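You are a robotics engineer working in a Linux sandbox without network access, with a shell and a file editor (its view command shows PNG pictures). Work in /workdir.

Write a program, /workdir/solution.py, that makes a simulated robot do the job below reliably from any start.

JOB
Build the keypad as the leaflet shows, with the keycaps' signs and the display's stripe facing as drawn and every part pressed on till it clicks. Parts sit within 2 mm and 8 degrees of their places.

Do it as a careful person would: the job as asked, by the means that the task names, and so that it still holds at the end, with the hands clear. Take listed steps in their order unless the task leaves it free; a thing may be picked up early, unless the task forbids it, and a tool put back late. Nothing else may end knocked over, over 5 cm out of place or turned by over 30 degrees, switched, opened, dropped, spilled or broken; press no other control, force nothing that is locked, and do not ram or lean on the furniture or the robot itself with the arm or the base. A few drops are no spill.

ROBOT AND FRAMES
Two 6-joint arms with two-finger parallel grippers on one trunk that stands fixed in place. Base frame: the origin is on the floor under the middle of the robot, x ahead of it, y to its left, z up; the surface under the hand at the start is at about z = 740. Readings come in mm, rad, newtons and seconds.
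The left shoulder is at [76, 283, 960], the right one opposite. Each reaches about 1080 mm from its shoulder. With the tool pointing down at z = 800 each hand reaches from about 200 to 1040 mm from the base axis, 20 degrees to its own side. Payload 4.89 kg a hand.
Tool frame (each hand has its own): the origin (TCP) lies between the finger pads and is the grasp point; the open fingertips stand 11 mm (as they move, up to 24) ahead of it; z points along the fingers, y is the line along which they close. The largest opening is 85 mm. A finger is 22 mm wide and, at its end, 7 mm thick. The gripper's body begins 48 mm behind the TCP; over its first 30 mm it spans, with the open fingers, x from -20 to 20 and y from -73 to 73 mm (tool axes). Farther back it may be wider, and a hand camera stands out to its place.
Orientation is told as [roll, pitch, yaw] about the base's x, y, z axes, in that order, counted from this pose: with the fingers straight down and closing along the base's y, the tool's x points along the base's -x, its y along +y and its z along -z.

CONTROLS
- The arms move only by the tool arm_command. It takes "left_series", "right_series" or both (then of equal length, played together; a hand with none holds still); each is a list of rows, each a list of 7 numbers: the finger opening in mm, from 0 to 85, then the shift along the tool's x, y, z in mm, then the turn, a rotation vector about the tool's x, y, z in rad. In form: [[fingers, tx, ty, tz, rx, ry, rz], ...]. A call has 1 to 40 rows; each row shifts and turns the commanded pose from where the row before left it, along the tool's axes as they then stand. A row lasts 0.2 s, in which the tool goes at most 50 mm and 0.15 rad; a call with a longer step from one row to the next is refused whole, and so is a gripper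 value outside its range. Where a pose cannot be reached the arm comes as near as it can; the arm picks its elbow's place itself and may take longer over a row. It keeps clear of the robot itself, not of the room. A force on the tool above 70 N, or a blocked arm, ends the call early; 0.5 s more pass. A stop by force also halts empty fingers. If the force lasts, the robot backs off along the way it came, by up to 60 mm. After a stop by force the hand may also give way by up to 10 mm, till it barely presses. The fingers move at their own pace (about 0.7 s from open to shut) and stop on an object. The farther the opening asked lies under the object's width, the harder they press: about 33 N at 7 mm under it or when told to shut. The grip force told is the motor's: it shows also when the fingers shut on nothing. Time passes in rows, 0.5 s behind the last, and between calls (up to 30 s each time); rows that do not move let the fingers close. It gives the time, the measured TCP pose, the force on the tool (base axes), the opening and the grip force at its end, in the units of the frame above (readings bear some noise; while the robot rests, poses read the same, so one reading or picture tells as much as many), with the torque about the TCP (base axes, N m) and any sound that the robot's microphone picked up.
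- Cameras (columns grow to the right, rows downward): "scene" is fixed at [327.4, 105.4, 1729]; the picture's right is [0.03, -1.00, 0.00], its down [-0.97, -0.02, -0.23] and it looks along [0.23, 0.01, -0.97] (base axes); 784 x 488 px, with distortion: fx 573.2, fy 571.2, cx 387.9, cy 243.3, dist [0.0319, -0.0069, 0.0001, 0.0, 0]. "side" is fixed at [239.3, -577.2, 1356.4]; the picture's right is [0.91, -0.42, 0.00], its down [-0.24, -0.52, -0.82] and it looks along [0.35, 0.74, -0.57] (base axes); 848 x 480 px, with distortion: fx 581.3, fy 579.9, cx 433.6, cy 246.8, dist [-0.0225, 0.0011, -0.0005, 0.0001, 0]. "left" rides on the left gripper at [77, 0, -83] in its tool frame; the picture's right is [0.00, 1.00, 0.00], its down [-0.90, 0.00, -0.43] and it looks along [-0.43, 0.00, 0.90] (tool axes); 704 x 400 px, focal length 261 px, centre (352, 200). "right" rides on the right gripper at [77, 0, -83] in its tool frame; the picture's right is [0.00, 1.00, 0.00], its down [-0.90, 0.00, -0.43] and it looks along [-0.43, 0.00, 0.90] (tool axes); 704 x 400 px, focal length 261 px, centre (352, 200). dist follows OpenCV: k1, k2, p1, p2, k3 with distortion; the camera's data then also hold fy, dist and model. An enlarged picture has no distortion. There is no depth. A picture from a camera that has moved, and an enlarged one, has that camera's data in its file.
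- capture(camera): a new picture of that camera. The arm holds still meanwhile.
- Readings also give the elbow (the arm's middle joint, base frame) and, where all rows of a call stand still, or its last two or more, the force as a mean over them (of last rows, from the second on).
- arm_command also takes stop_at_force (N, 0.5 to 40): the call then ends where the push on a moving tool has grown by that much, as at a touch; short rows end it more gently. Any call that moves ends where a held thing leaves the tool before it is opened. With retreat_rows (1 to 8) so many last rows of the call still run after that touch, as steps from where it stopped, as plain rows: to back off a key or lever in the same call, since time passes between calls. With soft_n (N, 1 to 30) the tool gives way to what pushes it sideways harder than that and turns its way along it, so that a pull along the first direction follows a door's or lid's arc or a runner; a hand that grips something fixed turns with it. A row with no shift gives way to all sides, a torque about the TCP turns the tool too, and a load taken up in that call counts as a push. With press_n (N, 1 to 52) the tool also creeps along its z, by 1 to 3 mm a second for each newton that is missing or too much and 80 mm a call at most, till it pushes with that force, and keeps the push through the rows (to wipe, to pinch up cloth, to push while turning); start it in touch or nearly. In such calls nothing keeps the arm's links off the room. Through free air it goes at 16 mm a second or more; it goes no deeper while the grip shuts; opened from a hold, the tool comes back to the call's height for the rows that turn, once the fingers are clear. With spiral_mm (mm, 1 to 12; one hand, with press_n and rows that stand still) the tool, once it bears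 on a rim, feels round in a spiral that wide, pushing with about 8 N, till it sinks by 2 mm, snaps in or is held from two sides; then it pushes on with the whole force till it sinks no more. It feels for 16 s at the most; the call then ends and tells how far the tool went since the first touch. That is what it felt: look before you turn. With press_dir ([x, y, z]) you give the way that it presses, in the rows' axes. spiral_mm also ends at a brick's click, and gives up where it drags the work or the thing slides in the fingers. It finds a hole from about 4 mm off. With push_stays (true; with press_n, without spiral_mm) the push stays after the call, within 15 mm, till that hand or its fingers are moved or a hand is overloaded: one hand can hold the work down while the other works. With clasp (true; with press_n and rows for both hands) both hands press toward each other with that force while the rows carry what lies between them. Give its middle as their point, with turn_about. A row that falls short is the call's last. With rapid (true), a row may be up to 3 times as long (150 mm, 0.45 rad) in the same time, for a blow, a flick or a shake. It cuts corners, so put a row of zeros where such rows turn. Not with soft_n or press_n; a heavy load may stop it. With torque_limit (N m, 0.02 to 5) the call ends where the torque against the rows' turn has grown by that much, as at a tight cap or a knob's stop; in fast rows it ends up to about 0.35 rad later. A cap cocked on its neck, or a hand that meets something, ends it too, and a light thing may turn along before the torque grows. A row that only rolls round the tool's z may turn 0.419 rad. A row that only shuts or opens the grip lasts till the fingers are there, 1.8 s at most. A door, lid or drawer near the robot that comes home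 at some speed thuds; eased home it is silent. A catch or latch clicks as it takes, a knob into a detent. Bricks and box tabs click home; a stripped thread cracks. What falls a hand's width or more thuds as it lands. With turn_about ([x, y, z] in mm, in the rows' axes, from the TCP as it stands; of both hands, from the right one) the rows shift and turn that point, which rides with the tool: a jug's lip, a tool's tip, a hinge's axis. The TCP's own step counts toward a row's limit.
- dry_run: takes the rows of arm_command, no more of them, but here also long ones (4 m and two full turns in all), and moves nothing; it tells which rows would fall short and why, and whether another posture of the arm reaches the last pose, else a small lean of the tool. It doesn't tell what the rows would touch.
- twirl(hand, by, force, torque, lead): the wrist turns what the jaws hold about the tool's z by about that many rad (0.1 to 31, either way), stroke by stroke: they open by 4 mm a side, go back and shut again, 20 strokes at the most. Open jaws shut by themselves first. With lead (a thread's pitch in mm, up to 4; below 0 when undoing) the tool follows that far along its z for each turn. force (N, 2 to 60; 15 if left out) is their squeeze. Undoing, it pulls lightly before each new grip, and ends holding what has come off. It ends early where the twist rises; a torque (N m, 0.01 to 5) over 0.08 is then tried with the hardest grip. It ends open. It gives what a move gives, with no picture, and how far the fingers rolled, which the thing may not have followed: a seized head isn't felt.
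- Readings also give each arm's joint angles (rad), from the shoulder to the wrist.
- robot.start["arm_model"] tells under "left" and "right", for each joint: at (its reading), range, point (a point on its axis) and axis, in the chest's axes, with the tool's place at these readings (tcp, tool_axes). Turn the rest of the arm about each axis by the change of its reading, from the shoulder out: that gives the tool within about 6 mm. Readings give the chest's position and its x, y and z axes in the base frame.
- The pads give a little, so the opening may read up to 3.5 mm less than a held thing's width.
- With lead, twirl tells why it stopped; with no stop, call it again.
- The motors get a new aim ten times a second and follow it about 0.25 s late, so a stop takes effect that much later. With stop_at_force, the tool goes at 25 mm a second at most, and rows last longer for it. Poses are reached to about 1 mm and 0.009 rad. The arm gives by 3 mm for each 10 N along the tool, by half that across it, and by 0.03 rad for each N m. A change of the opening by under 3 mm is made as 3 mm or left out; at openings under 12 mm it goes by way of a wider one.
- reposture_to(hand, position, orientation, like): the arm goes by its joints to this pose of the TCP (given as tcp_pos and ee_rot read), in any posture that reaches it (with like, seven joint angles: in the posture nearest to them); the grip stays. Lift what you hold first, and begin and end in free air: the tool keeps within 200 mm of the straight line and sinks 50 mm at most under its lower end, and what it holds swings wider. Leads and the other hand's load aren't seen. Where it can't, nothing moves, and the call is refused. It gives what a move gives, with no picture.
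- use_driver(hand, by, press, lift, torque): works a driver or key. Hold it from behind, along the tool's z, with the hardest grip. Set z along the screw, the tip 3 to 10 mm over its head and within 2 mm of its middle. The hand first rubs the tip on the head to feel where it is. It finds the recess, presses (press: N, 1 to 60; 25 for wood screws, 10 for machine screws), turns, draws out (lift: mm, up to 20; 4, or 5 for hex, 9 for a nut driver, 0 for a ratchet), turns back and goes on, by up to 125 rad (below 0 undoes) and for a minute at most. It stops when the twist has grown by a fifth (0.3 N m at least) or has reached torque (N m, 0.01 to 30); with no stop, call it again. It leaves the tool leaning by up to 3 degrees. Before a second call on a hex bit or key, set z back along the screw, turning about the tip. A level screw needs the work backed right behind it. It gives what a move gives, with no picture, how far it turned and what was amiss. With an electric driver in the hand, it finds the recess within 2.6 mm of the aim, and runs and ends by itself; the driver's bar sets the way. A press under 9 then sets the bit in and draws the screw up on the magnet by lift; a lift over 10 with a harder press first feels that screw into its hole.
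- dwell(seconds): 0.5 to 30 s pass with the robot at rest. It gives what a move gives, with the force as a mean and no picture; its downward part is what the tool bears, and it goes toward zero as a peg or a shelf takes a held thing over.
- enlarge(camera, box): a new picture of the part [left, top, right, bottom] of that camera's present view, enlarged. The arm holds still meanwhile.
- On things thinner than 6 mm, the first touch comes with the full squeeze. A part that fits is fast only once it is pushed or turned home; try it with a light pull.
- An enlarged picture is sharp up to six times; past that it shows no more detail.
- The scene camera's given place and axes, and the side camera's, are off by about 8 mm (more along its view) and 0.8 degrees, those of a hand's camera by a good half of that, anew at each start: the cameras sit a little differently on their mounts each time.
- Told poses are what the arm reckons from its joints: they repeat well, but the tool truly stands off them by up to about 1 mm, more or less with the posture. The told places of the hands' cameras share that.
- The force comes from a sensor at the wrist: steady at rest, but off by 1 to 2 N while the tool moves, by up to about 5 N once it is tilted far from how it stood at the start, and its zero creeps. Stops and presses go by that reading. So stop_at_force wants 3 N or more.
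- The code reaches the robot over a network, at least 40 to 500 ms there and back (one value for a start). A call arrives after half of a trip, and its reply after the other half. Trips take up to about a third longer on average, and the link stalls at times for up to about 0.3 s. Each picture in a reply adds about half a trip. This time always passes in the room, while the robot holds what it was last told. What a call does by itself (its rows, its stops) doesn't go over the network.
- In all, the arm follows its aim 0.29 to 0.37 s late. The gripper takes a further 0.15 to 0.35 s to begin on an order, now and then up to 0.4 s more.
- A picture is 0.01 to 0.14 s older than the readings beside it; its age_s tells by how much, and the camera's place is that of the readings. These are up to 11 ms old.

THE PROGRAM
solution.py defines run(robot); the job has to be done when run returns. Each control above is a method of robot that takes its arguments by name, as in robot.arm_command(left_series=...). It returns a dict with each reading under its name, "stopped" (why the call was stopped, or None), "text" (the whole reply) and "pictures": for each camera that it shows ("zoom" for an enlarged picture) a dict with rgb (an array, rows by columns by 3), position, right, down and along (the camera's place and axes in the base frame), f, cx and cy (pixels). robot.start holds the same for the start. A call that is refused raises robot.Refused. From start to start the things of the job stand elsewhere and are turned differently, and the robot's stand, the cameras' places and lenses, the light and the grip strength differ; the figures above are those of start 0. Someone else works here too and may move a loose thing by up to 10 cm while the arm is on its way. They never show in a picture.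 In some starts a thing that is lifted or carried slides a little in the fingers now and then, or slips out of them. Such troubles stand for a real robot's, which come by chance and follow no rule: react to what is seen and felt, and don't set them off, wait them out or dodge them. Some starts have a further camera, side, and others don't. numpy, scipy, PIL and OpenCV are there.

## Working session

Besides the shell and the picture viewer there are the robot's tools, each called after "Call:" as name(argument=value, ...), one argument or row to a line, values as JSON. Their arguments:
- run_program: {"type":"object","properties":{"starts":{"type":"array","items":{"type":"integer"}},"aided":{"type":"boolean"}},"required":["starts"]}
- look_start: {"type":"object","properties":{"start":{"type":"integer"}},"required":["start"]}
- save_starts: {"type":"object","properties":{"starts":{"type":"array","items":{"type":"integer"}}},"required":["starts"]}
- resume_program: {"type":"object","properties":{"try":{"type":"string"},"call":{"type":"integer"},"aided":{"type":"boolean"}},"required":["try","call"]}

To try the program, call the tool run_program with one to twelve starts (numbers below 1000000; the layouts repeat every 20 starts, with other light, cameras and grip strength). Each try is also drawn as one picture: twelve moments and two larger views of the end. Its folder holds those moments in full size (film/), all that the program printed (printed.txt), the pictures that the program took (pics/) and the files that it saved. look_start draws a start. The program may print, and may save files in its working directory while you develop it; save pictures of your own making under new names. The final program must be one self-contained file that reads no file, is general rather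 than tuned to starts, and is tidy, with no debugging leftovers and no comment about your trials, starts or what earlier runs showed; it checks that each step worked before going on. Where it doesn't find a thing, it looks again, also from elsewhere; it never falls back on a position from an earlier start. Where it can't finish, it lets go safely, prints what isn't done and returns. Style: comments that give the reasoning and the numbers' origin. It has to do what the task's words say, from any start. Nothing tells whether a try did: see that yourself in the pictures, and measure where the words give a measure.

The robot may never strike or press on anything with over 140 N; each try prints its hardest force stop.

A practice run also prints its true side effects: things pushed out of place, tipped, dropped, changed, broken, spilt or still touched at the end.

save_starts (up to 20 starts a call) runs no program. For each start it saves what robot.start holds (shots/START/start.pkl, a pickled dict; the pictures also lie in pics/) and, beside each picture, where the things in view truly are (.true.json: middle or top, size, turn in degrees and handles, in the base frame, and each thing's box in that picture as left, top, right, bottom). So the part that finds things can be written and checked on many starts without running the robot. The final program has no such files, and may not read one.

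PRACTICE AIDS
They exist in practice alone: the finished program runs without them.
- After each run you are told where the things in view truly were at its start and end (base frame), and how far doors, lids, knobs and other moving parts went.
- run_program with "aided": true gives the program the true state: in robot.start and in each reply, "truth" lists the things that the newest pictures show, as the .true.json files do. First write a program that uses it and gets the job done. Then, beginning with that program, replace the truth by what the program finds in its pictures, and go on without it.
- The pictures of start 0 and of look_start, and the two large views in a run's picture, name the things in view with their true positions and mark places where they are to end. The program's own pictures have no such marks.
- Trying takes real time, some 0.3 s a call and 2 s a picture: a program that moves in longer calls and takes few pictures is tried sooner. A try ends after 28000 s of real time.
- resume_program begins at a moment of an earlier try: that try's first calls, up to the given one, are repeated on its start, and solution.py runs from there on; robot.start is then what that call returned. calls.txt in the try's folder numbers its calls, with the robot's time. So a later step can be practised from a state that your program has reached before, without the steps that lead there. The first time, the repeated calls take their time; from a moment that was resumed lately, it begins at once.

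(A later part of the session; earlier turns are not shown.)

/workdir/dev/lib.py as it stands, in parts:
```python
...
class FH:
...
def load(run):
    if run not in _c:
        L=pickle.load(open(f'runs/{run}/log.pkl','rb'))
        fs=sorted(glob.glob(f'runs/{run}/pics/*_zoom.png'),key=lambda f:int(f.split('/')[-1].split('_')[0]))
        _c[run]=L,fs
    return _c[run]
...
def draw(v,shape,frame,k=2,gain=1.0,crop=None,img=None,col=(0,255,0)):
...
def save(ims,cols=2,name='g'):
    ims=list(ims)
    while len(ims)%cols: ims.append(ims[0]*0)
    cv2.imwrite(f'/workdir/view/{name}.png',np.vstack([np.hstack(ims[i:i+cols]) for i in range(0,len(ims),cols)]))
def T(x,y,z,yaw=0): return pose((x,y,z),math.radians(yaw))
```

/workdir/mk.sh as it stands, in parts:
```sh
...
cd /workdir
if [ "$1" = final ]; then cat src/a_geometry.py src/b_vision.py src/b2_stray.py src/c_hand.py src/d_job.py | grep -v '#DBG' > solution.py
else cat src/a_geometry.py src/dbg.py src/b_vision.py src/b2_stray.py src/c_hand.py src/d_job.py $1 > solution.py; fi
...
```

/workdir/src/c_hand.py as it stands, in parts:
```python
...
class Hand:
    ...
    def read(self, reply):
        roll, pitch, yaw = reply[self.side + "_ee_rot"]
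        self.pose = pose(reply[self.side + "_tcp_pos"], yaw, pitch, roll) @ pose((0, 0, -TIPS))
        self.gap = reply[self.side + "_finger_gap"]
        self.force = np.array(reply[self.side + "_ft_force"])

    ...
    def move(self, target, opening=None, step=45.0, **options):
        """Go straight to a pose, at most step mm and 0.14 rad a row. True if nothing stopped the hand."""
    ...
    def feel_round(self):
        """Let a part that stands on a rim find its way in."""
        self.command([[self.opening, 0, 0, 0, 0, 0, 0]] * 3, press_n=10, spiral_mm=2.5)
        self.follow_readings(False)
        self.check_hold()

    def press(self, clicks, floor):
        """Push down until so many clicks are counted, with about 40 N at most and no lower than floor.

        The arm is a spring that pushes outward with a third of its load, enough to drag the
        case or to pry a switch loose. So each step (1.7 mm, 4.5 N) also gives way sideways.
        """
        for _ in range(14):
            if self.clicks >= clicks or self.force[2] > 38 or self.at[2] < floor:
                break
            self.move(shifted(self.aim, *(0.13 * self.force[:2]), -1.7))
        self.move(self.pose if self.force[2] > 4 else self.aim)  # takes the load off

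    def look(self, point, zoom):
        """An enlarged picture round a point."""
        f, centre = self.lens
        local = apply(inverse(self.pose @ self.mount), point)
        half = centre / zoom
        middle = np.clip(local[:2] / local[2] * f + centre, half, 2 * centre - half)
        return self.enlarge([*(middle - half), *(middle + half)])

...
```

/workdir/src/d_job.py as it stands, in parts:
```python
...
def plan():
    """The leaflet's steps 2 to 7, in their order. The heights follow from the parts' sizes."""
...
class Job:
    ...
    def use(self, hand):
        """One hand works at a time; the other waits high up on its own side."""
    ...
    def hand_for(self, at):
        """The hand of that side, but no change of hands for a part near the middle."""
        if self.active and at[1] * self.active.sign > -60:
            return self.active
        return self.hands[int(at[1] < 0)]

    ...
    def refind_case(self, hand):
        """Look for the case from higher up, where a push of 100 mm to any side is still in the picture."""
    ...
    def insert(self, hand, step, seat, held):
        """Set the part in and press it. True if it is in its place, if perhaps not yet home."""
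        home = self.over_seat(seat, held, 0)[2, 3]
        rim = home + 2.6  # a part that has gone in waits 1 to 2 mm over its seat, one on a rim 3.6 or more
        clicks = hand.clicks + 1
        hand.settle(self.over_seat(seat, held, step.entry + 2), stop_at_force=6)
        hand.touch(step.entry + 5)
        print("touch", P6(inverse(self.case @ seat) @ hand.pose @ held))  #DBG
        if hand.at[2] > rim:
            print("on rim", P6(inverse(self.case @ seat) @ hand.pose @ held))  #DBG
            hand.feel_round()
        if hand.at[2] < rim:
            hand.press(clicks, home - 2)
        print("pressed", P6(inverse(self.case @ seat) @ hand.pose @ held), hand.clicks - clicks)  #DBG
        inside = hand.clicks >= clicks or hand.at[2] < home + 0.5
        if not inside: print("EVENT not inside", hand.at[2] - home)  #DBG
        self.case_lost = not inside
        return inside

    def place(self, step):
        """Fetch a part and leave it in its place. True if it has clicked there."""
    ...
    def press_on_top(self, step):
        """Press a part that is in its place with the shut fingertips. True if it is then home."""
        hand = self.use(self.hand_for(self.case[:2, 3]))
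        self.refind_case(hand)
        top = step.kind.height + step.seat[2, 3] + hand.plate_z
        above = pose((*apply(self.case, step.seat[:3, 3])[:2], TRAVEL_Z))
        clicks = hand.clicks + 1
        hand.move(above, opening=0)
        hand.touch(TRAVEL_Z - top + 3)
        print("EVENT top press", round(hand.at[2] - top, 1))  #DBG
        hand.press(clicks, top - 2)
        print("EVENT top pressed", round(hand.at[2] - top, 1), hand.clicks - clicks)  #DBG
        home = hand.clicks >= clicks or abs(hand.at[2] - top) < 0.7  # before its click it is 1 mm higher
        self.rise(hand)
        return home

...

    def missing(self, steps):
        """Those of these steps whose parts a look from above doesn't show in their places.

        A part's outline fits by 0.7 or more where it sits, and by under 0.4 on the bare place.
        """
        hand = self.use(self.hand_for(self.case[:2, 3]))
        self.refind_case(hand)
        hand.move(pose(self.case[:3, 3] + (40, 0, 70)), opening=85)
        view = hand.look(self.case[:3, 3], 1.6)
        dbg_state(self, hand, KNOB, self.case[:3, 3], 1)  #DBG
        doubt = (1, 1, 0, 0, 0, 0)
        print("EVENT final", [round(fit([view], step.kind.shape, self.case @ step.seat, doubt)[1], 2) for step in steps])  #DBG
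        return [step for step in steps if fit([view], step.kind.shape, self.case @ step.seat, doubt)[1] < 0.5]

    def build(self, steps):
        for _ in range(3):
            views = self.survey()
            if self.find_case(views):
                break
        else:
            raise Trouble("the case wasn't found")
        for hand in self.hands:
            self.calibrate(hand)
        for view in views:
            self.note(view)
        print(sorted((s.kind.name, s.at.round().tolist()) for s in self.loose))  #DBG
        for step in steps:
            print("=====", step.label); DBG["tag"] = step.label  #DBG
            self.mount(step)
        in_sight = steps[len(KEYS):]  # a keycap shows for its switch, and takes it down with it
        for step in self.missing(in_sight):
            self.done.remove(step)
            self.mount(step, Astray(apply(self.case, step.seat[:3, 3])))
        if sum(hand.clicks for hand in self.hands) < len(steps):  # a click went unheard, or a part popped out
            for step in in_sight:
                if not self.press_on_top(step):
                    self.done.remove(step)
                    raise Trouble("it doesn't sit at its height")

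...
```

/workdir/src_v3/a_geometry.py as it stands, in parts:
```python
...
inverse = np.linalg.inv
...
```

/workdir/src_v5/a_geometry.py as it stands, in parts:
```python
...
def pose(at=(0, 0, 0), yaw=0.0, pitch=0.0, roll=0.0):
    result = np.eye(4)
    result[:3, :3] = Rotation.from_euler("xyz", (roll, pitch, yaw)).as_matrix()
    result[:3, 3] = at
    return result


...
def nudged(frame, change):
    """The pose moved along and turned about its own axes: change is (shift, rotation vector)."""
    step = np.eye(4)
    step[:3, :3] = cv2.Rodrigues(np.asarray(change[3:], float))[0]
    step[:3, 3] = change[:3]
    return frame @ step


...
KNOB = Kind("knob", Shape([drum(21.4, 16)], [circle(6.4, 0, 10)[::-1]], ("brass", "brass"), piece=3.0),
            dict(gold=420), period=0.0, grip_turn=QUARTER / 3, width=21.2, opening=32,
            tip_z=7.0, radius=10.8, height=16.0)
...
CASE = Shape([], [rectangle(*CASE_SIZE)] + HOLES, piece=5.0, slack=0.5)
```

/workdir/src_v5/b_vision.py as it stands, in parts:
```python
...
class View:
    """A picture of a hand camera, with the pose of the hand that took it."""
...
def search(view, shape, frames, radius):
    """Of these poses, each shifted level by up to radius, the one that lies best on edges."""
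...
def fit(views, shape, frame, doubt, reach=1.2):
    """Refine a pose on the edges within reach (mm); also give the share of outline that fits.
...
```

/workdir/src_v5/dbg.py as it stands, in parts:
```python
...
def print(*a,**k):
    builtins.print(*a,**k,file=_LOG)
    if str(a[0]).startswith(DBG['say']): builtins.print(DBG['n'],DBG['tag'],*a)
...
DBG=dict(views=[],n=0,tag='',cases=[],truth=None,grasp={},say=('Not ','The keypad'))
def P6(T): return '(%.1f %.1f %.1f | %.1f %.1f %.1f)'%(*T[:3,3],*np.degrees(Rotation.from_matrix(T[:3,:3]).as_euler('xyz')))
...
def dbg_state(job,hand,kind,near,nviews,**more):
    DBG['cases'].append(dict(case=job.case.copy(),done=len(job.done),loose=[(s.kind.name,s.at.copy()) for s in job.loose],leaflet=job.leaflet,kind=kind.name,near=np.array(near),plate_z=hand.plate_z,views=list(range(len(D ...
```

Call:
resume_program(
  try="028_start107",
  call=213,
)

```text
start 107: the program ran to its end; ended at 267 s after 0 calls; force stops 1, the hardest at 70 N; side effects: kp switch1 is still touched; picture: runs/030_start107/film.png
truly, at the start (base frame, mm): keypad case middle [336.0, 172.0, 756.0], turned 168.0 degrees; key switch middle [594.0, 66.0, 748.0], turned -161.0 degrees; key switch middle [660.0, 325.0, 748.0], turned 34.0 degrees; key switch middle [644.0, 187.0, 748.0], turned -104.0 degrees; key switch middle [586.0, 185.0, 748.0], turned 132.0 degrees; key switch middle [599.0, 126.0, 748.0], turned 141.0 degrees; key switch middle [547.0, 271.0, 748.0], turned -121.0 degrees; key switch middle [678.0, 111.0, 748.0], turned 122.0 degrees; key switch middle [518.0, -176.0, 748.0], turned -86.0 degrees; red keycap middle [531.0, -301.0, 745.0], turned 14.0 degrees; yellow keycap middle [545.0,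 -74.0, 745.0], turned 75.0 degrees; white keycap middle [556.0, -139.0, 745.0], turned 67.0 degrees; purple keycap middle [639.0, -19.0, 745.0], turned 76.0 degrees; blue keycap middle [694.0, -71.0, 745.0], turned 58.0 degrees; orange keycap middle [627.0, -56.0, 745.0], turned 102.0 degrees; green keycap middle [706.0, -293.0, 745.0], turned 122.0 degrees
truly, at the end (base frame, mm): keypad case middle [335.0, 171.0, 756.0], turned 169.0 degrees; key switch middle [382.0, 199.0, 763.0], turned 169.0 degrees; key switch middle [302.0, 215.0, 763.0], turned -12.0 degrees; key switch middle [355.0, 204.0, 763.0], turned -102.0 degrees; key switch middle [323.0, 182.0, 763.0], turned 169.0 degrees; key switch middle [297.0, 187.0, 763.0], turned 168.0 degrees; key switch middle [350.0, 177.0, 763.0], turned -102.0 degrees; key switch middle [329.0, 209.0, 763.0], turned 169.0 degrees; key switch middle [376.0, 171.0, 763.0], turned -101.0 degrees; red keycap middle [531.0, -301.0, 745.0], turned 14.0 degrees; yellow keycap middle [545.0, -74.0, 745.0], turned 75.0 degrees; white keycap middle [556.0, -139.0, 745.0], turned 67.0 degrees; purple keycap middle [639.0, -19.0, 745.0], turned 76.0 degrees; blue keycap middle [694.0, -71.0, 745.0], turned 58.0 degrees; orange keycap middle [627.0, -56.0, 745.0], turned 102.0 degrees; green keycap middle [706.0, -293.0, 745.0], turned 122.0 degrees
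clock: 267.3
left_tcp_pos: [302.1, 214.7, 784.2]
left_ee_rot: [0.0, 0.0, -0.21]
left_ft_force: [2.6, -1.9, -3.1]
left_mean force: [-1.57, 1.04, 5.58]
left_moment: [0.03, 0.03, -0.01]
left_finger_gap: 14.3
left_finger_force: 26.1
left_joint angles: [0.267, 0.066, 0.0, 2.656, 2.721, 1.571, 0.058]
left_elbow: [85.0, 405.9, 1384.0]
right_tcp_pos: [430.5, -400.0, 1023.4]
right_ee_rot: [0.0, 0.0, 0.002]
right_ft_force: [0.1, 0.4, 0.2]
right_mean force: [-0.14, 0.26, 0.27]
right_moment: [-0.09, 0.02, -0.01]
right_finger_gap: 18.4
right_finger_force: 0.1
right_joint angles: [-0.316, -0.319, 0.0, 2.143, 1.824, 1.571, -0.318]
right_elbow: [-64.9, -372.2, 1363.1]
left joints allow a turn about the tool's z of: [2.967, -2.967]
the left tool went since the first touch: [-1.0, -0.7, -1.1]
chest position: [-0.2, -0.0, 960.0]
chest axes: [[1.0, 0.0, 0.0001], [0.0, 1.0, 0.0], [-0.0001, 0.0, 1.0]]
heard:
```

```bash
cd /workdir && cp final_028.py solution.py; grep -h -B3 -A4 "spiral_mm" runs/02[3-9]*/log.txt | grep -E "spiral" | cut -c1-200 | head -30; grep -h -c "on rim" runs/02[3-9]*/log.txt | tr '\n' ' '
```

```text
   #50 r 3 (589.9 -142.4 761.7 | -0.0 -0.7 70.0) gap 14.3 F [-1.2 -3.8  1.3] {'press_n': 10, 'spiral_mm': 2.5} stopped in row 3 (right hand): it sank and bears again, or is held from two sides; the co
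   #289 r 3 (616.3 -153.0 761.6 | 0.3 -1.2 69.7) gap 14.3 F [-0.4  0.7  0.7] {'press_n': 10, 'spiral_mm': 2.5} stopped in row 3 (right hand): it sank and bears again, or is held from two sides; the co
   #456 r 3 (567.0 -90.5 763.0 | -0.4 0.4 70.0) gap 22.0 F [-0.5  2.8  1.6] {'press_n': 10, 'spiral_mm': 2.5} stopped in row 3 (right hand): it sank and bears again, or is held from two sides; the com
   #75 r 3 (522.3 12.9 762.1 | -0.9 0.2 96.5) gap 14.3 F [-0.1  0.3  1.3] {'press_n': 10, 'spiral_mm': 2.5} stopped in row 3 (right hand): it sank and bears again, or is held from two sides; the comma
   #228 l 3 (492.6 7.5 761.4 | 1.1 0.0 -82.6) gap 14.3 F [ 1.4 -0.1  1.9] {'press_n': 10, 'spiral_mm': 2.5} stopped in row 3 (left hand): it sank and bears again, or is held from two sides; the comman
   #255 l 3 (493.7 -19.0 761.9 | 0.7 0.1 -82.3) gap 14.3 F [-2.3 -1.9  2.6] {'press_n': 10, 'spiral_mm': 2.5} stopped in row 3 (left hand): it sank and bears again, or is held from two sides; the comm
   #449 l 3 (487.8 105.3 761.6 | 0.6 -0.4 7.9) gap 14.5 F [-0.8 -0.5  1.6] {'press_n': 10, 'spiral_mm': 2.5} stopped in row 3 (left hand): it sank and bears again, or is held from two sides; the comma
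   #474 r 3 (461.2 99.7 761.7 | 0.7 -0.3 7.6) gap 14.5 F [ 0.2 -1.2  0.8] {'press_n': 10, 'spiral_mm': 2.5} stopped in row 3 (right hand): it sank and bears again, or is held from two sides; the comma
   #523 r 3 (510.8 37.1 763.4 | 0.7 -0.1 8.4) gap 21.9 F [ 0.4 -0.2  0.9] {'press_n': 10, 'spiral_mm': 2.5} stopped in row 3 (right hand): it sank and bears again, or is held from two sides; the comma
   #848 r 3 (540.8 107.7 772.6 | 0.9 -0.7 8.6) gap 17.7 F [-0.2 -1.   1.5] {'press_n': 10, 'spiral_mm': 2.5} stopped in row 3 (right hand): it sank and bears again, or is held from two sides; the comm
   #1075 r 3 (553.0 38.2 770.2 | -0.5 -0.7 38.6) gap 21.2 F [-1.7  2.   1.9] {'press_n': 10, 'spiral_mm': 2.5} stopped in row 3 (right hand): it sank and bears again, or is held from two sides; the co
   #348 l 3 (303.8 215.6 760.5 | 0.0 -0.1 -12.1) gap 14.4 F [0.6 0.2 1.2] {'press_n': 10, 'spiral_mm': 2.5} stopped in row 3 (left hand): it sank and bears again, or is held from two sides; the comman
   #434 l 3 (329.1 140.7 763.0 | 0.1 -0.1 -12.3) gap 22.0 F [-0.3 -0.2  1. ] {'press_n': 10, 'spiral_mm': 2.5} stopped in row 3 (left hand): it sank and bears again, or is held from two sides; the com
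   #189 l 3 (532.2 -60.8 763.0 | 0.3 -0.6 -95.6) gap 14.4 F [0.8 0.2 1. ] {'press_n': 10, 'spiral_mm': 2.5} stopped in row 3 (left hand): it sank and bears again, or is held from two sides; the comman
   #366 r 3 (593.7 -108.9 762.7 | 0.2 0.6 83.6) gap 22.1 F [-0.7 -0.2  1.1] {'press_n': 10, 'spiral_mm': 2.5} stopped in row 3 (right hand): it sank and bears again, or is held from two sides; the com
   #51 r 3 (378.9 170.6 761.3 | 0.3 0.0 -12.7) gap 14.4 F [ 0.  -1.2 -0.6] {'press_n': 10, 'spiral_mm': 2.5} stopped in row 3 (right hand): it sank and bears again, or is held from two sides; the comm
   #121 l 3 (298.3 188.2 761.3 | -0.1 0.0 -12.3) gap 14.4 F [ 0.8 -0.4  1. ] {'press_n': 10, 'spiral_mm': 2.5} stopped in row 3 (left hand): it sank and bears again, or is held from two sides; the com
   #50 r 3 (747.5 -95.5 762.1 | -0.1 -0.6 -16.5) gap 14.5 F [-0.1  0.5  0.7] {'press_n': 10, 'spiral_mm': 2.5} stopped in row 3 (right hand): it sank and bears again, or is held from two sides; the co
   #221 r 3 (721.4 -89.1 761.9 | 0.7 -0.2 -16.7) gap 14.5 F [-0.1 -0.4  0.2] {'press_n': 10, 'spiral_mm': 2.5} stopped in row 3 (right hand): it sank and bears again, or is held from two sides; the co
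   #496 l 3 (751.9 -71.5 762.6 | 0.3 -0.4 -16.5) gap 14.5 F [0.7 1.  0.5] {'press_n': 10, 'spiral_mm': 2.5} stopped in row 3 (left hand): it sank and bears again, or is held from two sides; the comman
   #521 l 3 (723.6 -64.4 762.6 | 0.1 -0.9 -16.4) gap 14.5 F [0.3 1.5 0.9] {'press_n': 10, 'spiral_mm': 2.5} stopped in row 3 (left hand): it sank and bears again, or is held from two sides; the comman
   #548 l 3 (694.0 -56.6 762.3 | 0.1 -0.8 -15.4) gap 14.5 F [0.3 1.9 1.8] {'press_n': 10, 'spiral_mm': 2.5} stopped in row 3 (left hand): it sank and bears again, or is held from two sides; the comman
   #573 l 3 (668.9 -49.8 761.6 | -0.0 0.1 -14.3) gap 14.5 F [0.4 0.8 1.5] {'press_n': 10, 'spiral_mm': 2.5} stopped in row 3 (left hand): it sank and bears again, or is held from two sides; the comman
   #1311 r 3 (736.1 -138.5 769.7 | 0.1 0.0 15.3) gap 20.8 F [ 2.9 -1.7  0.9] {'press_n': 10, 'spiral_mm': 2.5} stopped in row 3 (right hand): it sank and bears again, or is held from two sides; the co
   #128 l 3 (400.3 9.3 762.1 | -0.1 -0.4 -47.2) gap 14.5 F [-0.4  0.1  1.9] {'press_n': 10, 'spiral_mm': 2.5} stopped in row 3 (left hand): it sank and bears again, or is held from two sides; the comm
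   #1082 r 3 (465.9 -12.1 770.0 | -0.5 -0.4 42.6) gap 21.2 F [-0.5  0.6  2.9] {'press_n': 10, 'spiral_mm': 2.5} stopped in row 3 (right hand): it sank and bears again, or is held from two sides; the c
   #147 l 3 (538.0 -20.7 762.0 | 0.7 -0.1 -89.3) gap 14.5 F [-2.4  0.8  1.6] {'press_n': 10, 'spiral_mm': 2.5} stopped in row 3 (left hand): it sank and bears again, or is held from two sides; the com
   #187 r 3 (647.5 -27.3 761.9 | -0.6 -0.3 99.9) gap 14.3 F [-0.6  0.   1.6] {'press_n': 10, 'spiral_mm': 2.5} stopped in row 3 (right hand): it sank and bears again, or is held from two sides; the co
   #286 l 3 (611.6 22.8 761.4 | -0.3 -0.6 -80.0) gap 14.3 F [ 0.1 -0.5  1.2] {'press_n': 10, 'spiral_mm': 2.5} stopped in row 3 (left hand): it sank and bears again, or is held from two sides; the com
   #310 l 3 (613.5 -5.2 761.1 | 0.4 0.1 -81.2) gap 14.3 F [-0.2  0.   1.7] {'press_n': 10, 'spiral_mm': 2.5} stopped in row 3 (left hand): it sank and bears again, or is held from two sides; the comma
3 3 6 2 2 2 7 2 1 5 5 3 0 6 2 1 2 
```

```bash
cd /workdir && cat > solution.py <<'E'
def run(robot):
    print(robot.start["text"][880:1700]); print(robot.start["stopped"])
E
grep -h -A1 "^touch" runs/02[3-9]*/log.txt | grep "on rim" | head -60 | cut -c7- | paste - - - | cut -c1-200
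```

```text
 (0.4 -0.2 3.8 | 0.1 0.2 -0.1)	 (-0.2 -0.0 3.5 | 0.2 -0.0 -0.3)	 (0.1 -0.2 4.2 | 0.2 -0.0 -0.4)
 (-0.0 -0.3 3.5 | -0.3 -0.1 -0.2)	 (0.3 0.2 3.6 | -0.4 -0.1 0.1)	 (-0.0 0.3 3.3 | -0.2 -0.1 0.1)
 (-0.2 -0.3 3.6 | -0.2 0.3 -0.2)	 (0.1 0.1 2.6 | -0.2 0.2 -0.1)	 (-0.3 0.5 3.7 | 0.1 -0.4 0.2)
 (-0.3 -0.2 2.6 | 0.2 -0.2 -0.0)	 (-0.0 0.3 7.8 | -0.2 0.2 -0.3)	 (0.2 -0.1 3.2 | 0.3 -0.2 -0.0)
 (-0.1 -0.2 3.2 | -0.2 0.1 -0.2)	 (-0.1 -0.3 3.7 | 0.3 0.6 0.1)	 (-0.8 -0.3 4.4 | 0.1 0.3 0.3)
 (-0.4 0.2 4.0 | -0.2 0.1 -0.1)	 (0.1 -0.4 3.6 | 0.0 -0.1 -0.1)	 (0.2 -0.3 4.1 | -0.1 0.2 -0.2)
 (0.3 0.1 3.9 | 0.1 -0.0 0.1)	 (0.0 -0.0 4.9 | -0.1 -0.2 0.2)	 (-0.0 0.1 4.4 | 0.3 -0.1 -0.1)
 (-0.0 0.2 4.5 | 0.0 0.0 0.0)	 (-0.3 0.1 4.3 | 0.0 -0.3 -0.2)	 (0.2 0.7 7.2 | -0.3 -0.0 0.1)
 (0.1 0.4 4.0 | -0.2 -0.0 -0.3)	 (0.3 -0.4 6.6 | 0.5 0.3 -0.1)	 (0.4 -0.4 3.4 | -0.2 -0.1 -0.2)
 (0.2 -0.0 3.8 | -0.5 0.2 -0.2)	 (-0.4 -0.1 3.8 | 0.1 -0.3 -0.4)	 (0.6 0.1 4.9 | -0.0 -0.1 -0.1)
 (0.4 -0.2 4.4 | 0.4 0.3 -0.2)	 (-0.4 0.4 5.4 | 0.2 0.4 -0.2)	 (0.0 -0.2 3.4 | 0.1 0.1 0.0)
 (-0.3 0.1 3.9 | 0.1 -0.2 0.0)	 (0.4 0.2 4.1 | 0.1 0.5 0.1)	 (0.0 -0.2 3.8 | -0.4 0.4 0.3)
 (0.3 -0.1 3.2 | -0.1 -0.2 0.3)	 (-0.2 0.2 3.6 | -0.1 -0.1 0.2)	 (-0.1 0.1 3.9 | 0.2 -0.1 0.2)
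 (0.3 0.3 3.2 | 0.0 0.1 -0.1)	 (-0.2 0.0 3.7 | -0.0 0.1 0.1)	 (-0.4 -0.2 3.9 | 0.3 0.2 -0.1)
 (-0.3 0.4 3.4 | 0.0 0.2 -0.1)	 (0.2 0.3 3.9 | 0.2 0.2 0.1)	 (-0.2 0.1 3.8 | 0.1 -0.0 0.4)
 (1.0 0.0 7.7 | -0.3 -0.4 -0.3)	 (-0.1 -0.2 3.8 | 0.3 -0.1 -0.0)	 (-0.1 0.0 3.6 | 0.2 0.2 0.0)
 (0.2 -0.0 3.7 | 0.0 0.0 0.0)	 (0.3 0.2 4.2 | -0.0 0.0 -0.1)	 (0.3 0.1 3.7 | -0.2 0.5 0.1)
```

Call:
resume_program(
  try="028_start107",
  call=213,
)

```text
start 107: the program ran to its end; ended at 267 s after 0 calls; force stops 1, the hardest at 70 N; side effects: kp switch1 is still touched; picture: runs/031_start107/film.png
truly, at the start (base frame, mm): keypad case middle [336.0, 172.0, 756.0], turned 168.0 degrees; key switch middle [594.0, 66.0, 748.0], turned -161.0 degrees; key switch middle [660.0, 325.0, 748.0], turned 34.0 degrees; key switch middle [644.0, 187.0, 748.0], turned -104.0 degrees; key switch middle [586.0, 185.0, 748.0], turned 132.0 degrees; key switch middle [599.0, 126.0, 748.0], turned 141.0 degrees; key switch middle [547.0, 271.0, 748.0], turned -121.0 degrees; key switch middle [678.0, 111.0, 748.0], turned 122.0 degrees; key switch middle [518.0, -176.0, 748.0], turned -86.0 degrees; red keycap middle [531.0, -301.0, 745.0], turned 14.0 degrees; yellow keycap middle [545.0, -74.0, 745.0], turned 75.0 degrees; white keycap middle [556.0, -139.0, 745.0], turned 67.0 degrees; purple keycap middle [639.0, -19.0, 745.0], turned 76.0 degrees; blue keycap middle [694.0, -71.0, 745.0], turned 58.0 degrees; orange keycap middle [627.0, -56.0, 745.0], turned 102.0 degrees; green keycap middle [706.0, -293.0, 745.0], turned 122.0 degrees
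truly, at the end (base frame, mm): keypad case middle [335.0, 171.0, 756.0], turned 169.0 degrees; key switch middle [382.0, 199.0, 763.0], turned 169.0 degrees; key switch middle [302.0, 215.0, 763.0], turned -12.0 degrees; key switch middle [355.0, 204.0, 763.0], turned -102.0 degrees; key switch middle [323.0, 182.0, 763.0], turned 169.0 degrees; key switch middle [297.0, 187.0, 763.0], turned 168.0 degrees; key switch middle [350.0, 177.0, 763.0], turned -102.0 degrees; key switch middle [329.0, 209.0, 763.0], turned 169.0 degrees; key switch middle [376.0, 171.0, 763.0], turned -101.0 degrees; red keycap middle [531.0, -301.0, 745.0], turned 14.0 degrees; yellow keycap middle [545.0, -74.0, 745.0], turned 75.0 degrees; white keycap middle [556.0, -139.0, 745.0], turned 67.0 degrees; purple keycap middle [639.0, -19.0, 745.0], turned 76.0 degrees; blue keycap middle [694.0, -71.0, 745.0], turned 58.0 degrees; orange keycap middle [627.0, -56.0, 745.0], turned 102.0 degrees; green keycap middle [706.0, -293.0, 745.0], turned 122.0 degrees
, 0.0, 1.0]]
heard: snap
stops so far: 1, the hardest at 70 N
stopped in row 3 (left hand): the force on the tool passed its limit at 70 N (the readings are from after the stop); the commanded pose is now the measured one
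stopped in row 3 (left hand): the force on the tool passed its limit at 70 N (the readings are from after the stop); the commanded pose is now the measured one
```

```bash
cd /workdir && cp final_028.py solution.py
```

```text
(no output)
```

```bash
cd /workdir && grep -l "passed its limit" runs/*/log.txt | tr '\n' ' '; echo; grep -h "passed its limit" runs/0[12]*/log.txt | cut -c1-140 | head; grep -h -c spiral_mm runs/*/log.txt | paste -sd+ | bc; python3 - <<'E'
import glob,re
k=0
for f in sorted(glob.glob('/workdir/runs/02[5-9]*/log.txt')):
    L=open(f).read().split('\n'); tag=''
    for i,l in enumerate(L):
        if l.startswith('====='): tag=l[6:]
        if l.startswith('on rim'):
            g=lambda s:re.sub(r'\s+',' ',re.search(r'F (\[.*?\])',s).group(1))
            j=next(j for j in range(i,len(L)) if L[j].startswith('pressed'))
            print(tag[:8],l[7:],g(L[i-2]),'->',L[j][8:],j-i-2)
E
grep -h "^touch" runs/02[3-9]*/log.txt | awk '{printf "%.0f\n",$4*2}' | sort -n | uniq -c | awk '{printf "%.1f:%d ",$2/2,$1}'
```

```text
runs/013_start7/log.txt runs/014_start5/log.txt 
   #189 l 22 (382.6 199.4 764.4 | 0.2 0.3 -12.7) gap 15.6 F [0.6 0.8 1.2] {'stop_at_force': 40} stopped in row 16 (left hand): the force on 
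   #529 r 22 (284.0 150.1 760.0 | -0.0 -0.1 77.7) gap 21.2 F [-2.9 -1.9  1.6] {'stop_at_force': 38} stopped in row 17 (right hand): the forc
   #176 r 1 (707.0 -19.9 753.5 | -0.2 0.1 -127.2) gap 0.0 F [-0.4 -0.3  1.4]  stopped in row 1 (right hand): the force on the tool passed it
switch 3 (0.4 -0.4 3.4 | -0.2 -0.1 -0.2) [ 0.3 -0.1 0.2] -> (0.1 -3.6 0.4 | 0.6 -0.0 0.2) 0 6
switch 3 (0.2 -0.0 3.8 | -0.5 0.2 -0.2) [-0.3 0.2 0.2] -> (2.8 1.9 0.4 | -0.4 1.1 0.4) 0 6
switch 5 (-0.4 -0.1 3.8 | 0.1 -0.3 -0.4) [-0.5 0.2 0.1] -> (-0.7 1.5 0.5 | -0.5 -0.2 1.0) 0 7
switch 6 (0.6 0.1 4.9 | -0.0 -0.1 -0.1) [-0.4 -0.2 0.7] -> (-3.0 -0.4 0.6 | -0.1 -0.7 -0.4) 0 7
switch 7 (0.4 -0.2 4.4 | 0.4 0.3 -0.2) [ 0.5 -0.1 0.5] -> (-0.5 -3.2 0.7 | 1.0 0.1 1.1) 0 7
display (-0.4 0.4 5.4 | 0.2 0.4 -0.2) [ 0.6 -0.1 1.2] -> (1.9 -2.8 0.2 | 0.7 0.3 -0.5) 0 7
switch 2 (0.0 -0.2 3.4 | 0.1 0.1 0.0) [0.2 0. 0. ] -> (-1.5 1.4 0.4 | -0.8 -0.5 0.2) 0 7
switch 3 (-0.3 0.1 3.9 | 0.1 -0.2 0.0) [0.4 0.2 0.8] -> (0.1 -0.1 0.3 | 0.0 0.0 -0.2) 0 1
switch 5 (0.4 0.2 4.1 | 0.1 0.5 0.1) [ 0.1 -0.5 0.7] -> (-1.8 -2.9 0.3 | 0.1 0.7 -0.8) 0 4
switch 7 (0.0 -0.2 3.8 | -0.4 0.4 0.3) [ 0. -0.2 0.4] -> (-0.1 -2.3 0.6 | 0.3 0.2 -0.5) 0 7
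display (0.3 -0.1 3.2 | -0.1 -0.2 0.3) [ 0.2 -1.2 -1.3] -> (-0.3 -1.9 0.5 | 0.4 -0.1 0.4) 0 6
switch 3 (-0.2 0.2 3.6 | -0.1 -0.1 0.2) [ 0.2 0.6 -0.6] -> (-1.4 3.2 0.5 | -0.9 -0.1 -0.2) 0 7
switch 4 (-0.1 0.1 3.9 | 0.2 -0.1 0.2) [0.5 1. 0. ] -> (-1.1 3.1 0.4 | -0.7 -0.1 -0.7) 0 6
display (0.3 0.3 3.2 | 0.0 0.1 -0.1) [-0.4 0.6 -0.3] -> (1.3 4.7 0.2 | -0.4 0.3 -1.1) 0 6
switch 1 (-0.2 0.0 3.7 | -0.0 0.1 0.1) [-0.6 -0.7 0. ] -> (-3.1 2.0 0.3 | -0.9 -0.4 0.9) 0 6
switch 2 (-0.4 -0.2 3.9 | 0.3 0.2 -0.1) [-0.6 -0.2 -0.3] -> (-0.0 0.2 0.5 | 0.1 0.1 0.0) 0 1
switch 3 (-0.3 0.4 3.4 | 0.0 0.2 -0.1) [-1. -0.4 0.3] -> (-0.2 3.1 0.7 | -0.6 0.2 0.9) 0 7
switch 4 (0.2 0.3 3.9 | 0.2 0.2 0.1) [-0.3 0.5 -1.4] -> (-2.4 -0.3 0.8 | 0.4 -0.6 -0.2) 0 6
switch 6 (-0.2 0.1 3.8 | 0.1 -0.0 0.4) [-0.3 1.2 -0.7] -> (-0.0 0.2 0.9 | 1.1 -0.1 0.3) 0 6
left kno (1.0 0.0 7.7 | -0.3 -0.4 -0.3) [-1.7 0.2 0.1] -> (-3.9 -2.4 -0.7 | 0.3 -0.4 -0.5) 0 4
switch 2 (-0.1 -0.2 3.8 | 0.3 -0.1 -0.0) [ 0.2 -0.6 0.4] -> (-1.3 -0.4 0.5 | 0.1 -0.9 -0.5) 0 7
switch 5 (-0.1 0.0 3.6 | 0.2 0.2 0.0) [-0.5 -0.1 0. ] -> (-5.2 1.6 0.2 | -0.7 -0.5 -0.5) 0 7
switch 3 (0.2 -0.0 3.7 | 0.0 0.0 0.0) [-1. 0.1 0.9] -> (-1.0 0.0 0.7 | -0.1 -0.8 0.6) 0 7
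switch 4 (0.3 0.2 4.2 | -0.0 0.0 -0.1) [ 0.3 -0.4 0.1] -> (-0.0 1.2 0.5 | 0.1 -0.0 -0.1) 0 1
switch 5 (0.3 0.1 3.7 | -0.2 0.5 0.1) [0.8 0.6 0.3] -> (-3.1 -0.6 0.3 | 0.1 -0.0 0.1) 0 5
0.5:24 1.0:114 1.5:77 2.0:38 2.5:3 3.0:4 3.5:16 4.0:17 4.5:5 5.0:2 5.5:1 6.5:1 7.0:1 7.5:1 8.0:1 bash: bc: command not found
```

```bash
cd /workdir && grep -h -E "not inside" runs/0[12]*/log.txt | wc -l;  grep -E "not inside" runs/0[12]*/log.txt | head; grep -E "top press" runs/0[12]*/log.txt | sed 's/runs.//; s/.log.txt.EVENT//' | paste - - | head -30; python3 - <<'E'
import glob,re,collections,numpy as np
Z=collections.defaultdict(list);F=collections.defaultdict(list);N=[]
for f in sorted(glob.glob('/workdir/runs/02[2-9]*/log.txt')):
    L=open(f).read().split('\n'); tag=''
    for i,l in enumerate(L):
        if l.startswith('====='): tag=l[6:].split()[-1] if 'switch' not in l else 'switch'
        if l.startswith('pressed'):
            z=float(l.split()[3]); c=int(l.split()[-1])
            if c<0: N.append((f.split('/')[-2],tag,z,i))
            else:
                Z[tag].append(z)
                fz=[float(re.search(r'F \[(.*?)\]',x).group(1).split()[2]) for x in L[i-4:i] if ' F [' in x]
                F[tag].append(max(fz))
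for k in Z: print(k,len(Z[k]),np.percentile(Z[k],[0,5,50,95,100]).round(1),np.percentile(F[k],[0,50,95,100]).round(1))
print(N)
E
```

```text
0
017_start6 top press 2.0	017_start6 top pressed 0.8 0
017_start7 top press 2.2	017_start7 top pressed 1.1 0
017_start7 top press 2.6	017_start7 top pressed 1.3 0
017_start9 top press 1.9	017_start9 top pressed 0.9 0
017_start9 top press 2.3	017_start9 top pressed 1.3 0
023_start4 top press 2.1	023_start4 top pressed 1.0 0
023_start4 top press 1.6	023_start4 top pressed 0.5 0
023_start7 top press 2.4	023_start7 top pressed 1.3 0
024_start10 top press 1.4	024_start10 top pressed 0.4 0
024_start10 top press 1.5	024_start10 top pressed 0.3 0
024_start9 top press 1.2	024_start9 top pressed 0.1 0
025_start12 top press 1.2	025_start12 top pressed 0.2 0
029_start107 top press 1.6	029_start107 top pressed 0.4 0
switch 144 [-0.1  0.   0.4  0.9  2.5] [-0.6 18.2 21.7 22.6]
display 18 [-0.1  0.1  0.4  0.8  1.1] [13.2 17.2 19.5 20. ]
keycap 144 [-1.  -0.6 -0.2  0.4  1.1] [11.8 15.6 18.4 20.2]
knob 28 [-2.7 -1.3 -0.6  0.6  1. ] [11.6 15.6 17.9 19.7]
[('023_start4', 'knob', -2.5, 1392), ('023_start4', 'knob', -3.0, 1554), ('023_start7', 'knob', -1.9, 1606), ('024_start10', 'knob', -3.3, 1435), ('024_start10', 'knob', -3.5, 1479), ('024_start9', 'knob', -3.3, 1414), ('025_start12', 'knob', -2.5, 1551), ('029_start107', 'knob', -1.8, 607)]
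```

```bash
cd /workdir && grep -E "^pressed \(\S+ \S+ (1\.[3-9]|2\.[0-9])" -B7 runs/02[2-9]*/log.txt | cut -c6-200; grep -h HEARD runs/02*/log.txt | sed 's/.*HEARD//' | sort | uniq -c
```

```text
023_start5/log.txt-   #475 r 1 (461.3 99.8 761.6 | 0.6 -0.2 7.7) gap 14.5 F [-2.4 -3.1  5.2]   
023_start5/log.txt-   #476 r 1 (461.3 99.8 761.6 | 0.7 -0.3 7.7) gap 14.5 F [-1.4 -1.5  6.9]   
023_start5/log.txt-   #477 r 1 (461.3 99.8 761.5 | 0.7 -0.3 7.7) gap 14.5 F [-1.9 -2.5 11.3]   
023_start5/log.txt-   #478 r 1 (461.3 99.8 761.4 | 0.7 -0.4 7.7) gap 14.5 F [-2.8 -3.3 15.7]   
023_start5/log.txt-   #479 r 1 (461.3 99.8 761.3 | 0.9 -0.5 7.7) gap 14.5 F [-2.  -1.8 17.6]   
023_start5/log.txt-   #480 r 1 (461.0 99.4 760.6 | 0.7 -0.5 7.6) gap 14.5 F [-2.4 -1.9 20. ]   HEARD snap
023_start5/log.txt-   #481 r 1 (460.9 99.5 760.6 | 0.6 -0.3 7.6) gap 14.5 F [0.6 0.  0.4]   
023_start5/log.txt:pressed (-2.5 0.6 1.3 | -0.5 -0.6 -0.9) 0

024_start27/log.txt-held (-0.3 0.0 -5.5 | 0.2 0.2 0.0) (-0.6 0.5 -5.5 | 0.2 0.2 0.0) 0.8
024_start27/log.txt-   #231 view 58
024_start27/log.txt-case (335.7 172.0 759.7 | 0.0 0.0 167.6) (336.0 171.7 759.7 | 0.0 0.0 167.6) 0.88 98
024_start27/log.txt-   #232 l 1 (331.0 209.3 766.8 | 0.1 -0.2 -12.4) gap 14.4 F [0.1 0.  1.1] {'stop_at_force': 6}  
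024_start27/log.txt-   #233 l 7 (330.5 209.8 762.3 | 0.2 -0.1 -12.4) gap 14.4 F [-0.7 -0.1 -4.5] {'stop_at_force': 6} stopped in row 6 (left hand): the force on the tool changed by as much as was
024_start27/log.txt-touch (-0.6 0.5 2.1 | 0.4 0.1 0.0)
024_start27/log.txt-   #234 l 1 (330.6 209.7 762.7 | 0.2 -0.2 -12.4) gap 14.4 F [-1.2  0.2 -4.4]   
024_start27/log.txt:pressed (-0.5 0.4 2.5 | 0.4 -0.0 0.0) 0
    342  snap
      3  thud
```

```bash
cd /workdir && grep -E "#233 " runs/024_start27/log.txt; grep -E "#189 " -B2 -A2 runs/013_start7/log.txt | cut -c1-260; grep -E "#529 " -B2 -A2 runs/014_start5/log.txt | cut -c1-260; grep -E "#176 " -B2 -A1 runs/014_start5/log.txt | cut -c1-260; echo; grep -E "stop_at_force.: 6.*HEARD" runs/02*/log.txt | cut -c6-110; n=$(grep -n "===== switch 8" runs/029_start107/log.txt | cut -d: -f1); sed -n "$((n+15)),$((n+32))p" runs/029_start107/log.txt | cut -c1-130
```

```text
   #233 l 7 (330.5 209.8 762.3 | 0.2 -0.1 -12.4) gap 14.4 F [-0.7 -0.1 -4.5] {'stop_at_force': 6} stopped in row 6 (left hand): the force on the tool changed by as much as was asked; the comman HEARD snap
   #188 l 22 (382.4 199.3 765.6 | 0.1 0.3 -12.7) gap 14.4 F [ 0.6 -0.6  1.1] {'stop_at_force': 38} stopped in row 15 (left hand): the force on the tool changed by as much as was asked; the comma 
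EVENT press again
   #189 l 22 (382.6 199.4 764.4 | 0.2 0.3 -12.7) gap 15.6 F [0.6 0.8 1.2] {'stop_at_force': 40} stopped in row 16 (left hand): the force on the tool passed its limit at 70 N (the readings are 
EVENT press again
pressed (0.8 0.8 0.4 | 0.1 -0.0 -0.1) False
   #174 r 1 (707.4 -20.2 750.4 | -0.2 0.1 -127.2) gap 32.0 F [-0.6  0.5  0. ]   
   #175 r 1 (707.5 -20.5 751.5 | -0.2 0.1 -127.2) gap 32.0 F [0.  0.3 0.1] {'stop_at_force': 8}  
   #176 r 1 (707.0 -19.9 753.5 | -0.2 0.1 -127.2) gap 0.0 F [-0.4 -0.3  1.4]  stopped in row 1 (right hand): the force on the tool passed its limit at 70 N (the readings are 
EVENT dis tip 11.9 -> 13.9 gap 0.0 Fz 1.4

024_start27/log.txt:   #233 l 7 (330.5 209.8 762.3 | 0.2 -0.1 -12.4) gap 14.4 F [-0.7 -0.1 -4.5] {'stop_a
   #199 view 44
held (0.5 0.0 -5.8 | -0.3 -0.1 0.1) (0.6 -0.1 -5.8 | -0.3 -0.1 0.1) 0.77
   #200 view 45
case (331.1 172.1 759.3 | 0.0 0.0 168.0) (331.3 172.0 759.3 | 0.0 0.0 168.1) 1.0 60
   #201 l 1 (298.7 216.1 766.6 | 0.3 0.2 -12.0) gap 14.3 F [0.1 0.2 0.3] {'stop_at_force': 6}  
   #202 l 7 (298.4 216.0 761.9 | 0.3 0.2 -12.0) gap 14.3 F [-0.1  0.   0.3] {'stop_at_force': 6} stopped in row 6 (left hand): the
touch (-0.2 0.3 1.8 | 0.0 0.1 -0.1)
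   #203 l 1 (298.7 215.9 761.5 | 0.3 0.1 -12.0) gap 14.3 F [-2.   0.5 10.8]   
   #204 l 1 (298.3 216.0 760.3 | 0.2 0.2 -11.9) gap 14.3 F [-0.2  1.   6.8]   HEARD snap
   #205 l 1 (298.3 216.0 760.3 | 0.2 0.2 -11.9) gap 14.3 F [0.3 0.8 4.4]   
pressed (-0.2 0.2 0.2 | -0.1 0.1 0.1) 0
   #206 l 1 (298.2 216.0 760.3 | 0.2 0.2 -11.9) gap 18.4 F [ 0.1  0.  -0.3]   
   #207 l 1 (299.0 215.7 789.5 | 0.2 0.1 -11.9) gap 18.4 F [ 0.2 -0.1 -0.4]   
===== display
   #208 l 7 (484.6 1.5 807.3 | 0.2 0.2 0.0) gap 32.4 F [0.2 0.7 0.2]   
   #209 view 46
wide [('yellow keycap', array([542.56, -73.47])), ('display', array([485.15,  -1.61])), ('knob', array([458.7,  51.2]))]
first (484.7 -2.4 739.7 | 0.0 0.0 69.9) 0.99 clear 22.6
```

```bash
cd /workdir && python3 - <<'E'
p='src/c_hand.py'; s=open(p).read()
s=s.replace('''    def press(self, clicks, floor):
        """Push down until so many clicks are counted, with about 40 N at most and no lower than floor.

        The arm is a spring that pushes outward with a third of its load, enough to drag the
        case or to pry a switch loose. So each step (1.7 mm, 4.5 N) also gives way sideways.
        """
        for _ in range(14):
            if self.clicks >= clicks or self.force[2] > 38 or self.at[2] < floor:
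''','''    def press(self, clicks, floor, force=38):
        """Push down until so many clicks are counted, the force is passed or the hand is under floor.

        Push fits take 30 N at most. A step of 1.7 mm adds 4.5 N, near the trunk up to 11 N.
        The arm is a spring that pushes outward with a third of its load, enough to drag the
        case or to pry a switch loose, so each step also gives way sideways.
        """
        for _ in range(14):
            if self.clicks >= clicks or self.force[2] > force or self.at[2] < floor:
''')
open(p,'w').write(s)
p='src/d_job.py'; s=open(p).read()
s=s.replace('''            print("on rim", P6(inverse(self.case @ seat) @ hand.pose @ held))  #DBG
            hand.feel_round()
''','''            print("on rim", P6(inverse(self.case @ seat) @ hand.pose @ held))  #DBG
            hand.press(clicks, rim - 0.5, force=12)  # as a rule the chamfers lead it in
        if hand.at[2] > rim:
            print("EVENT spiral", P6(inverse(self.case @ seat) @ hand.pose @ held))  #DBG
            hand.feel_round()
''')
s=s.replace("inside = hand.clicks >= clicks or hand.at[2] < home + 0.5","inside = hand.clicks >= clicks or hand.at[2] < rim")
s=s.replace('''        """Press a part that is in its place with the shut fingertips. True if it is then home."""
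''','''        """Press a part that is in its place with the shut fingertips. True if it is then home.

        One that takes the whole force without a click was home before, unless it stands on a rim.
        """
''')
s=s.replace("abs(hand.at[2] - top) < 0.7  # before its click it is 1 mm higher","abs(hand.at[2] - top) < 1.8  # half a rim's 3.6 mm")
a=s.index("    def missing(self"); b=s.index("    def build(self")
s=s[:a]+'''    def missing(self, steps):
        """Those of these steps whose parts show in their places from none of three sides.

        Out of glare, a part's outline fits by 0.7 or more where it sits, by under 0.4 on the bare place.
        """
        hand = self.use(self.hand_for(self.case[:2, 3]))
        self.refind_case(hand)
        doubt = (1, 1, 0, 0, 0, 0)
        for yaw in (0, 1.3, -1.3):
            if steps:
                hand.move(pose(self.case[:3, 3], yaw) @ pose((40, 0, 70)), opening=85)
                view = hand.look(self.case[:3, 3], 1.6)
                dbg_state(self, hand, KNOB, self.case[:3, 3], 1)  #DBG
                print("EVENT final", np.array([fit([view], step.kind.shape, self.case @ step.seat, doubt)[1] for step in steps]))  #DBG
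                steps = [step for step in steps
                         if fit([view], step.kind.shape, self.case @ step.seat, doubt)[1] < 0.5]
        return steps

'''+s[b:]
open(p,'w').write(s)
E
./mk.sh; cat > dev/t25.py <<'E'
exec(open('/workdir/dev/lib.py').read())
import json
steps=plan(); ims=[]
for run,pic,at in (('028_start107','549',(334,172,759.6,169)),('028_start108','701',(698,-85,759.6,164))):
    j=json.load(open(f'runs/{run}/pics/{pic}_zoom.json'))
    cam=pose(j['position']); cam[:3,:3]=Rotation.from_matrix(np.array([j['right'],j['down'],j['along']]).T).as_matrix()
    h=FH(dict(pose=cam@pose((0,0,-500)),gap=85,mount=pose((0,0,500)),side='left')); h.fingers=lambda:[]
    v=View(dict(j,rgb=cv2.imread(f'runs/{run}/pics/{pic}_zoom.png')[...,::-1].copy()),h)
    g=T(*at); g=search(v,CASE,[nudged(g,(0,0,z,0,0,t)) for z in range(-12,13,3) for t in np.linspace(-.04,.04,5)],15)
    case,sh=fit([v],CASE,g,(5,5,10,.03,.03,.1),2.5)
    print(P6(case),sh,np.array([fit([v],s.kind.shape,case@s.seat,(1,1,0,0,0,0))[1] for s in steps[8:]]))
    im=None
    for s in steps[8:]: im=draw(v,s.kind.shape,case@s.seat,img=im)
    ims.append(im[:,300:1100])
save(ims)
E
python3 dev/t25.py
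```

```text
(334.7 176.0 756.2 | -0.1 0.0 169.4) 0.5922330097087378 [0.85 1.   0.98 0.92 0.83 1.   1.   1.   1.   0.85 0.47]
(697.5 -88.6 762.3 | 0.2 0.1 164.3) 0.6470588235294118 [0.79 0.93 0.96 0.81 0.81 1.   1.   1.   1.   0.82 0.5 ]
```

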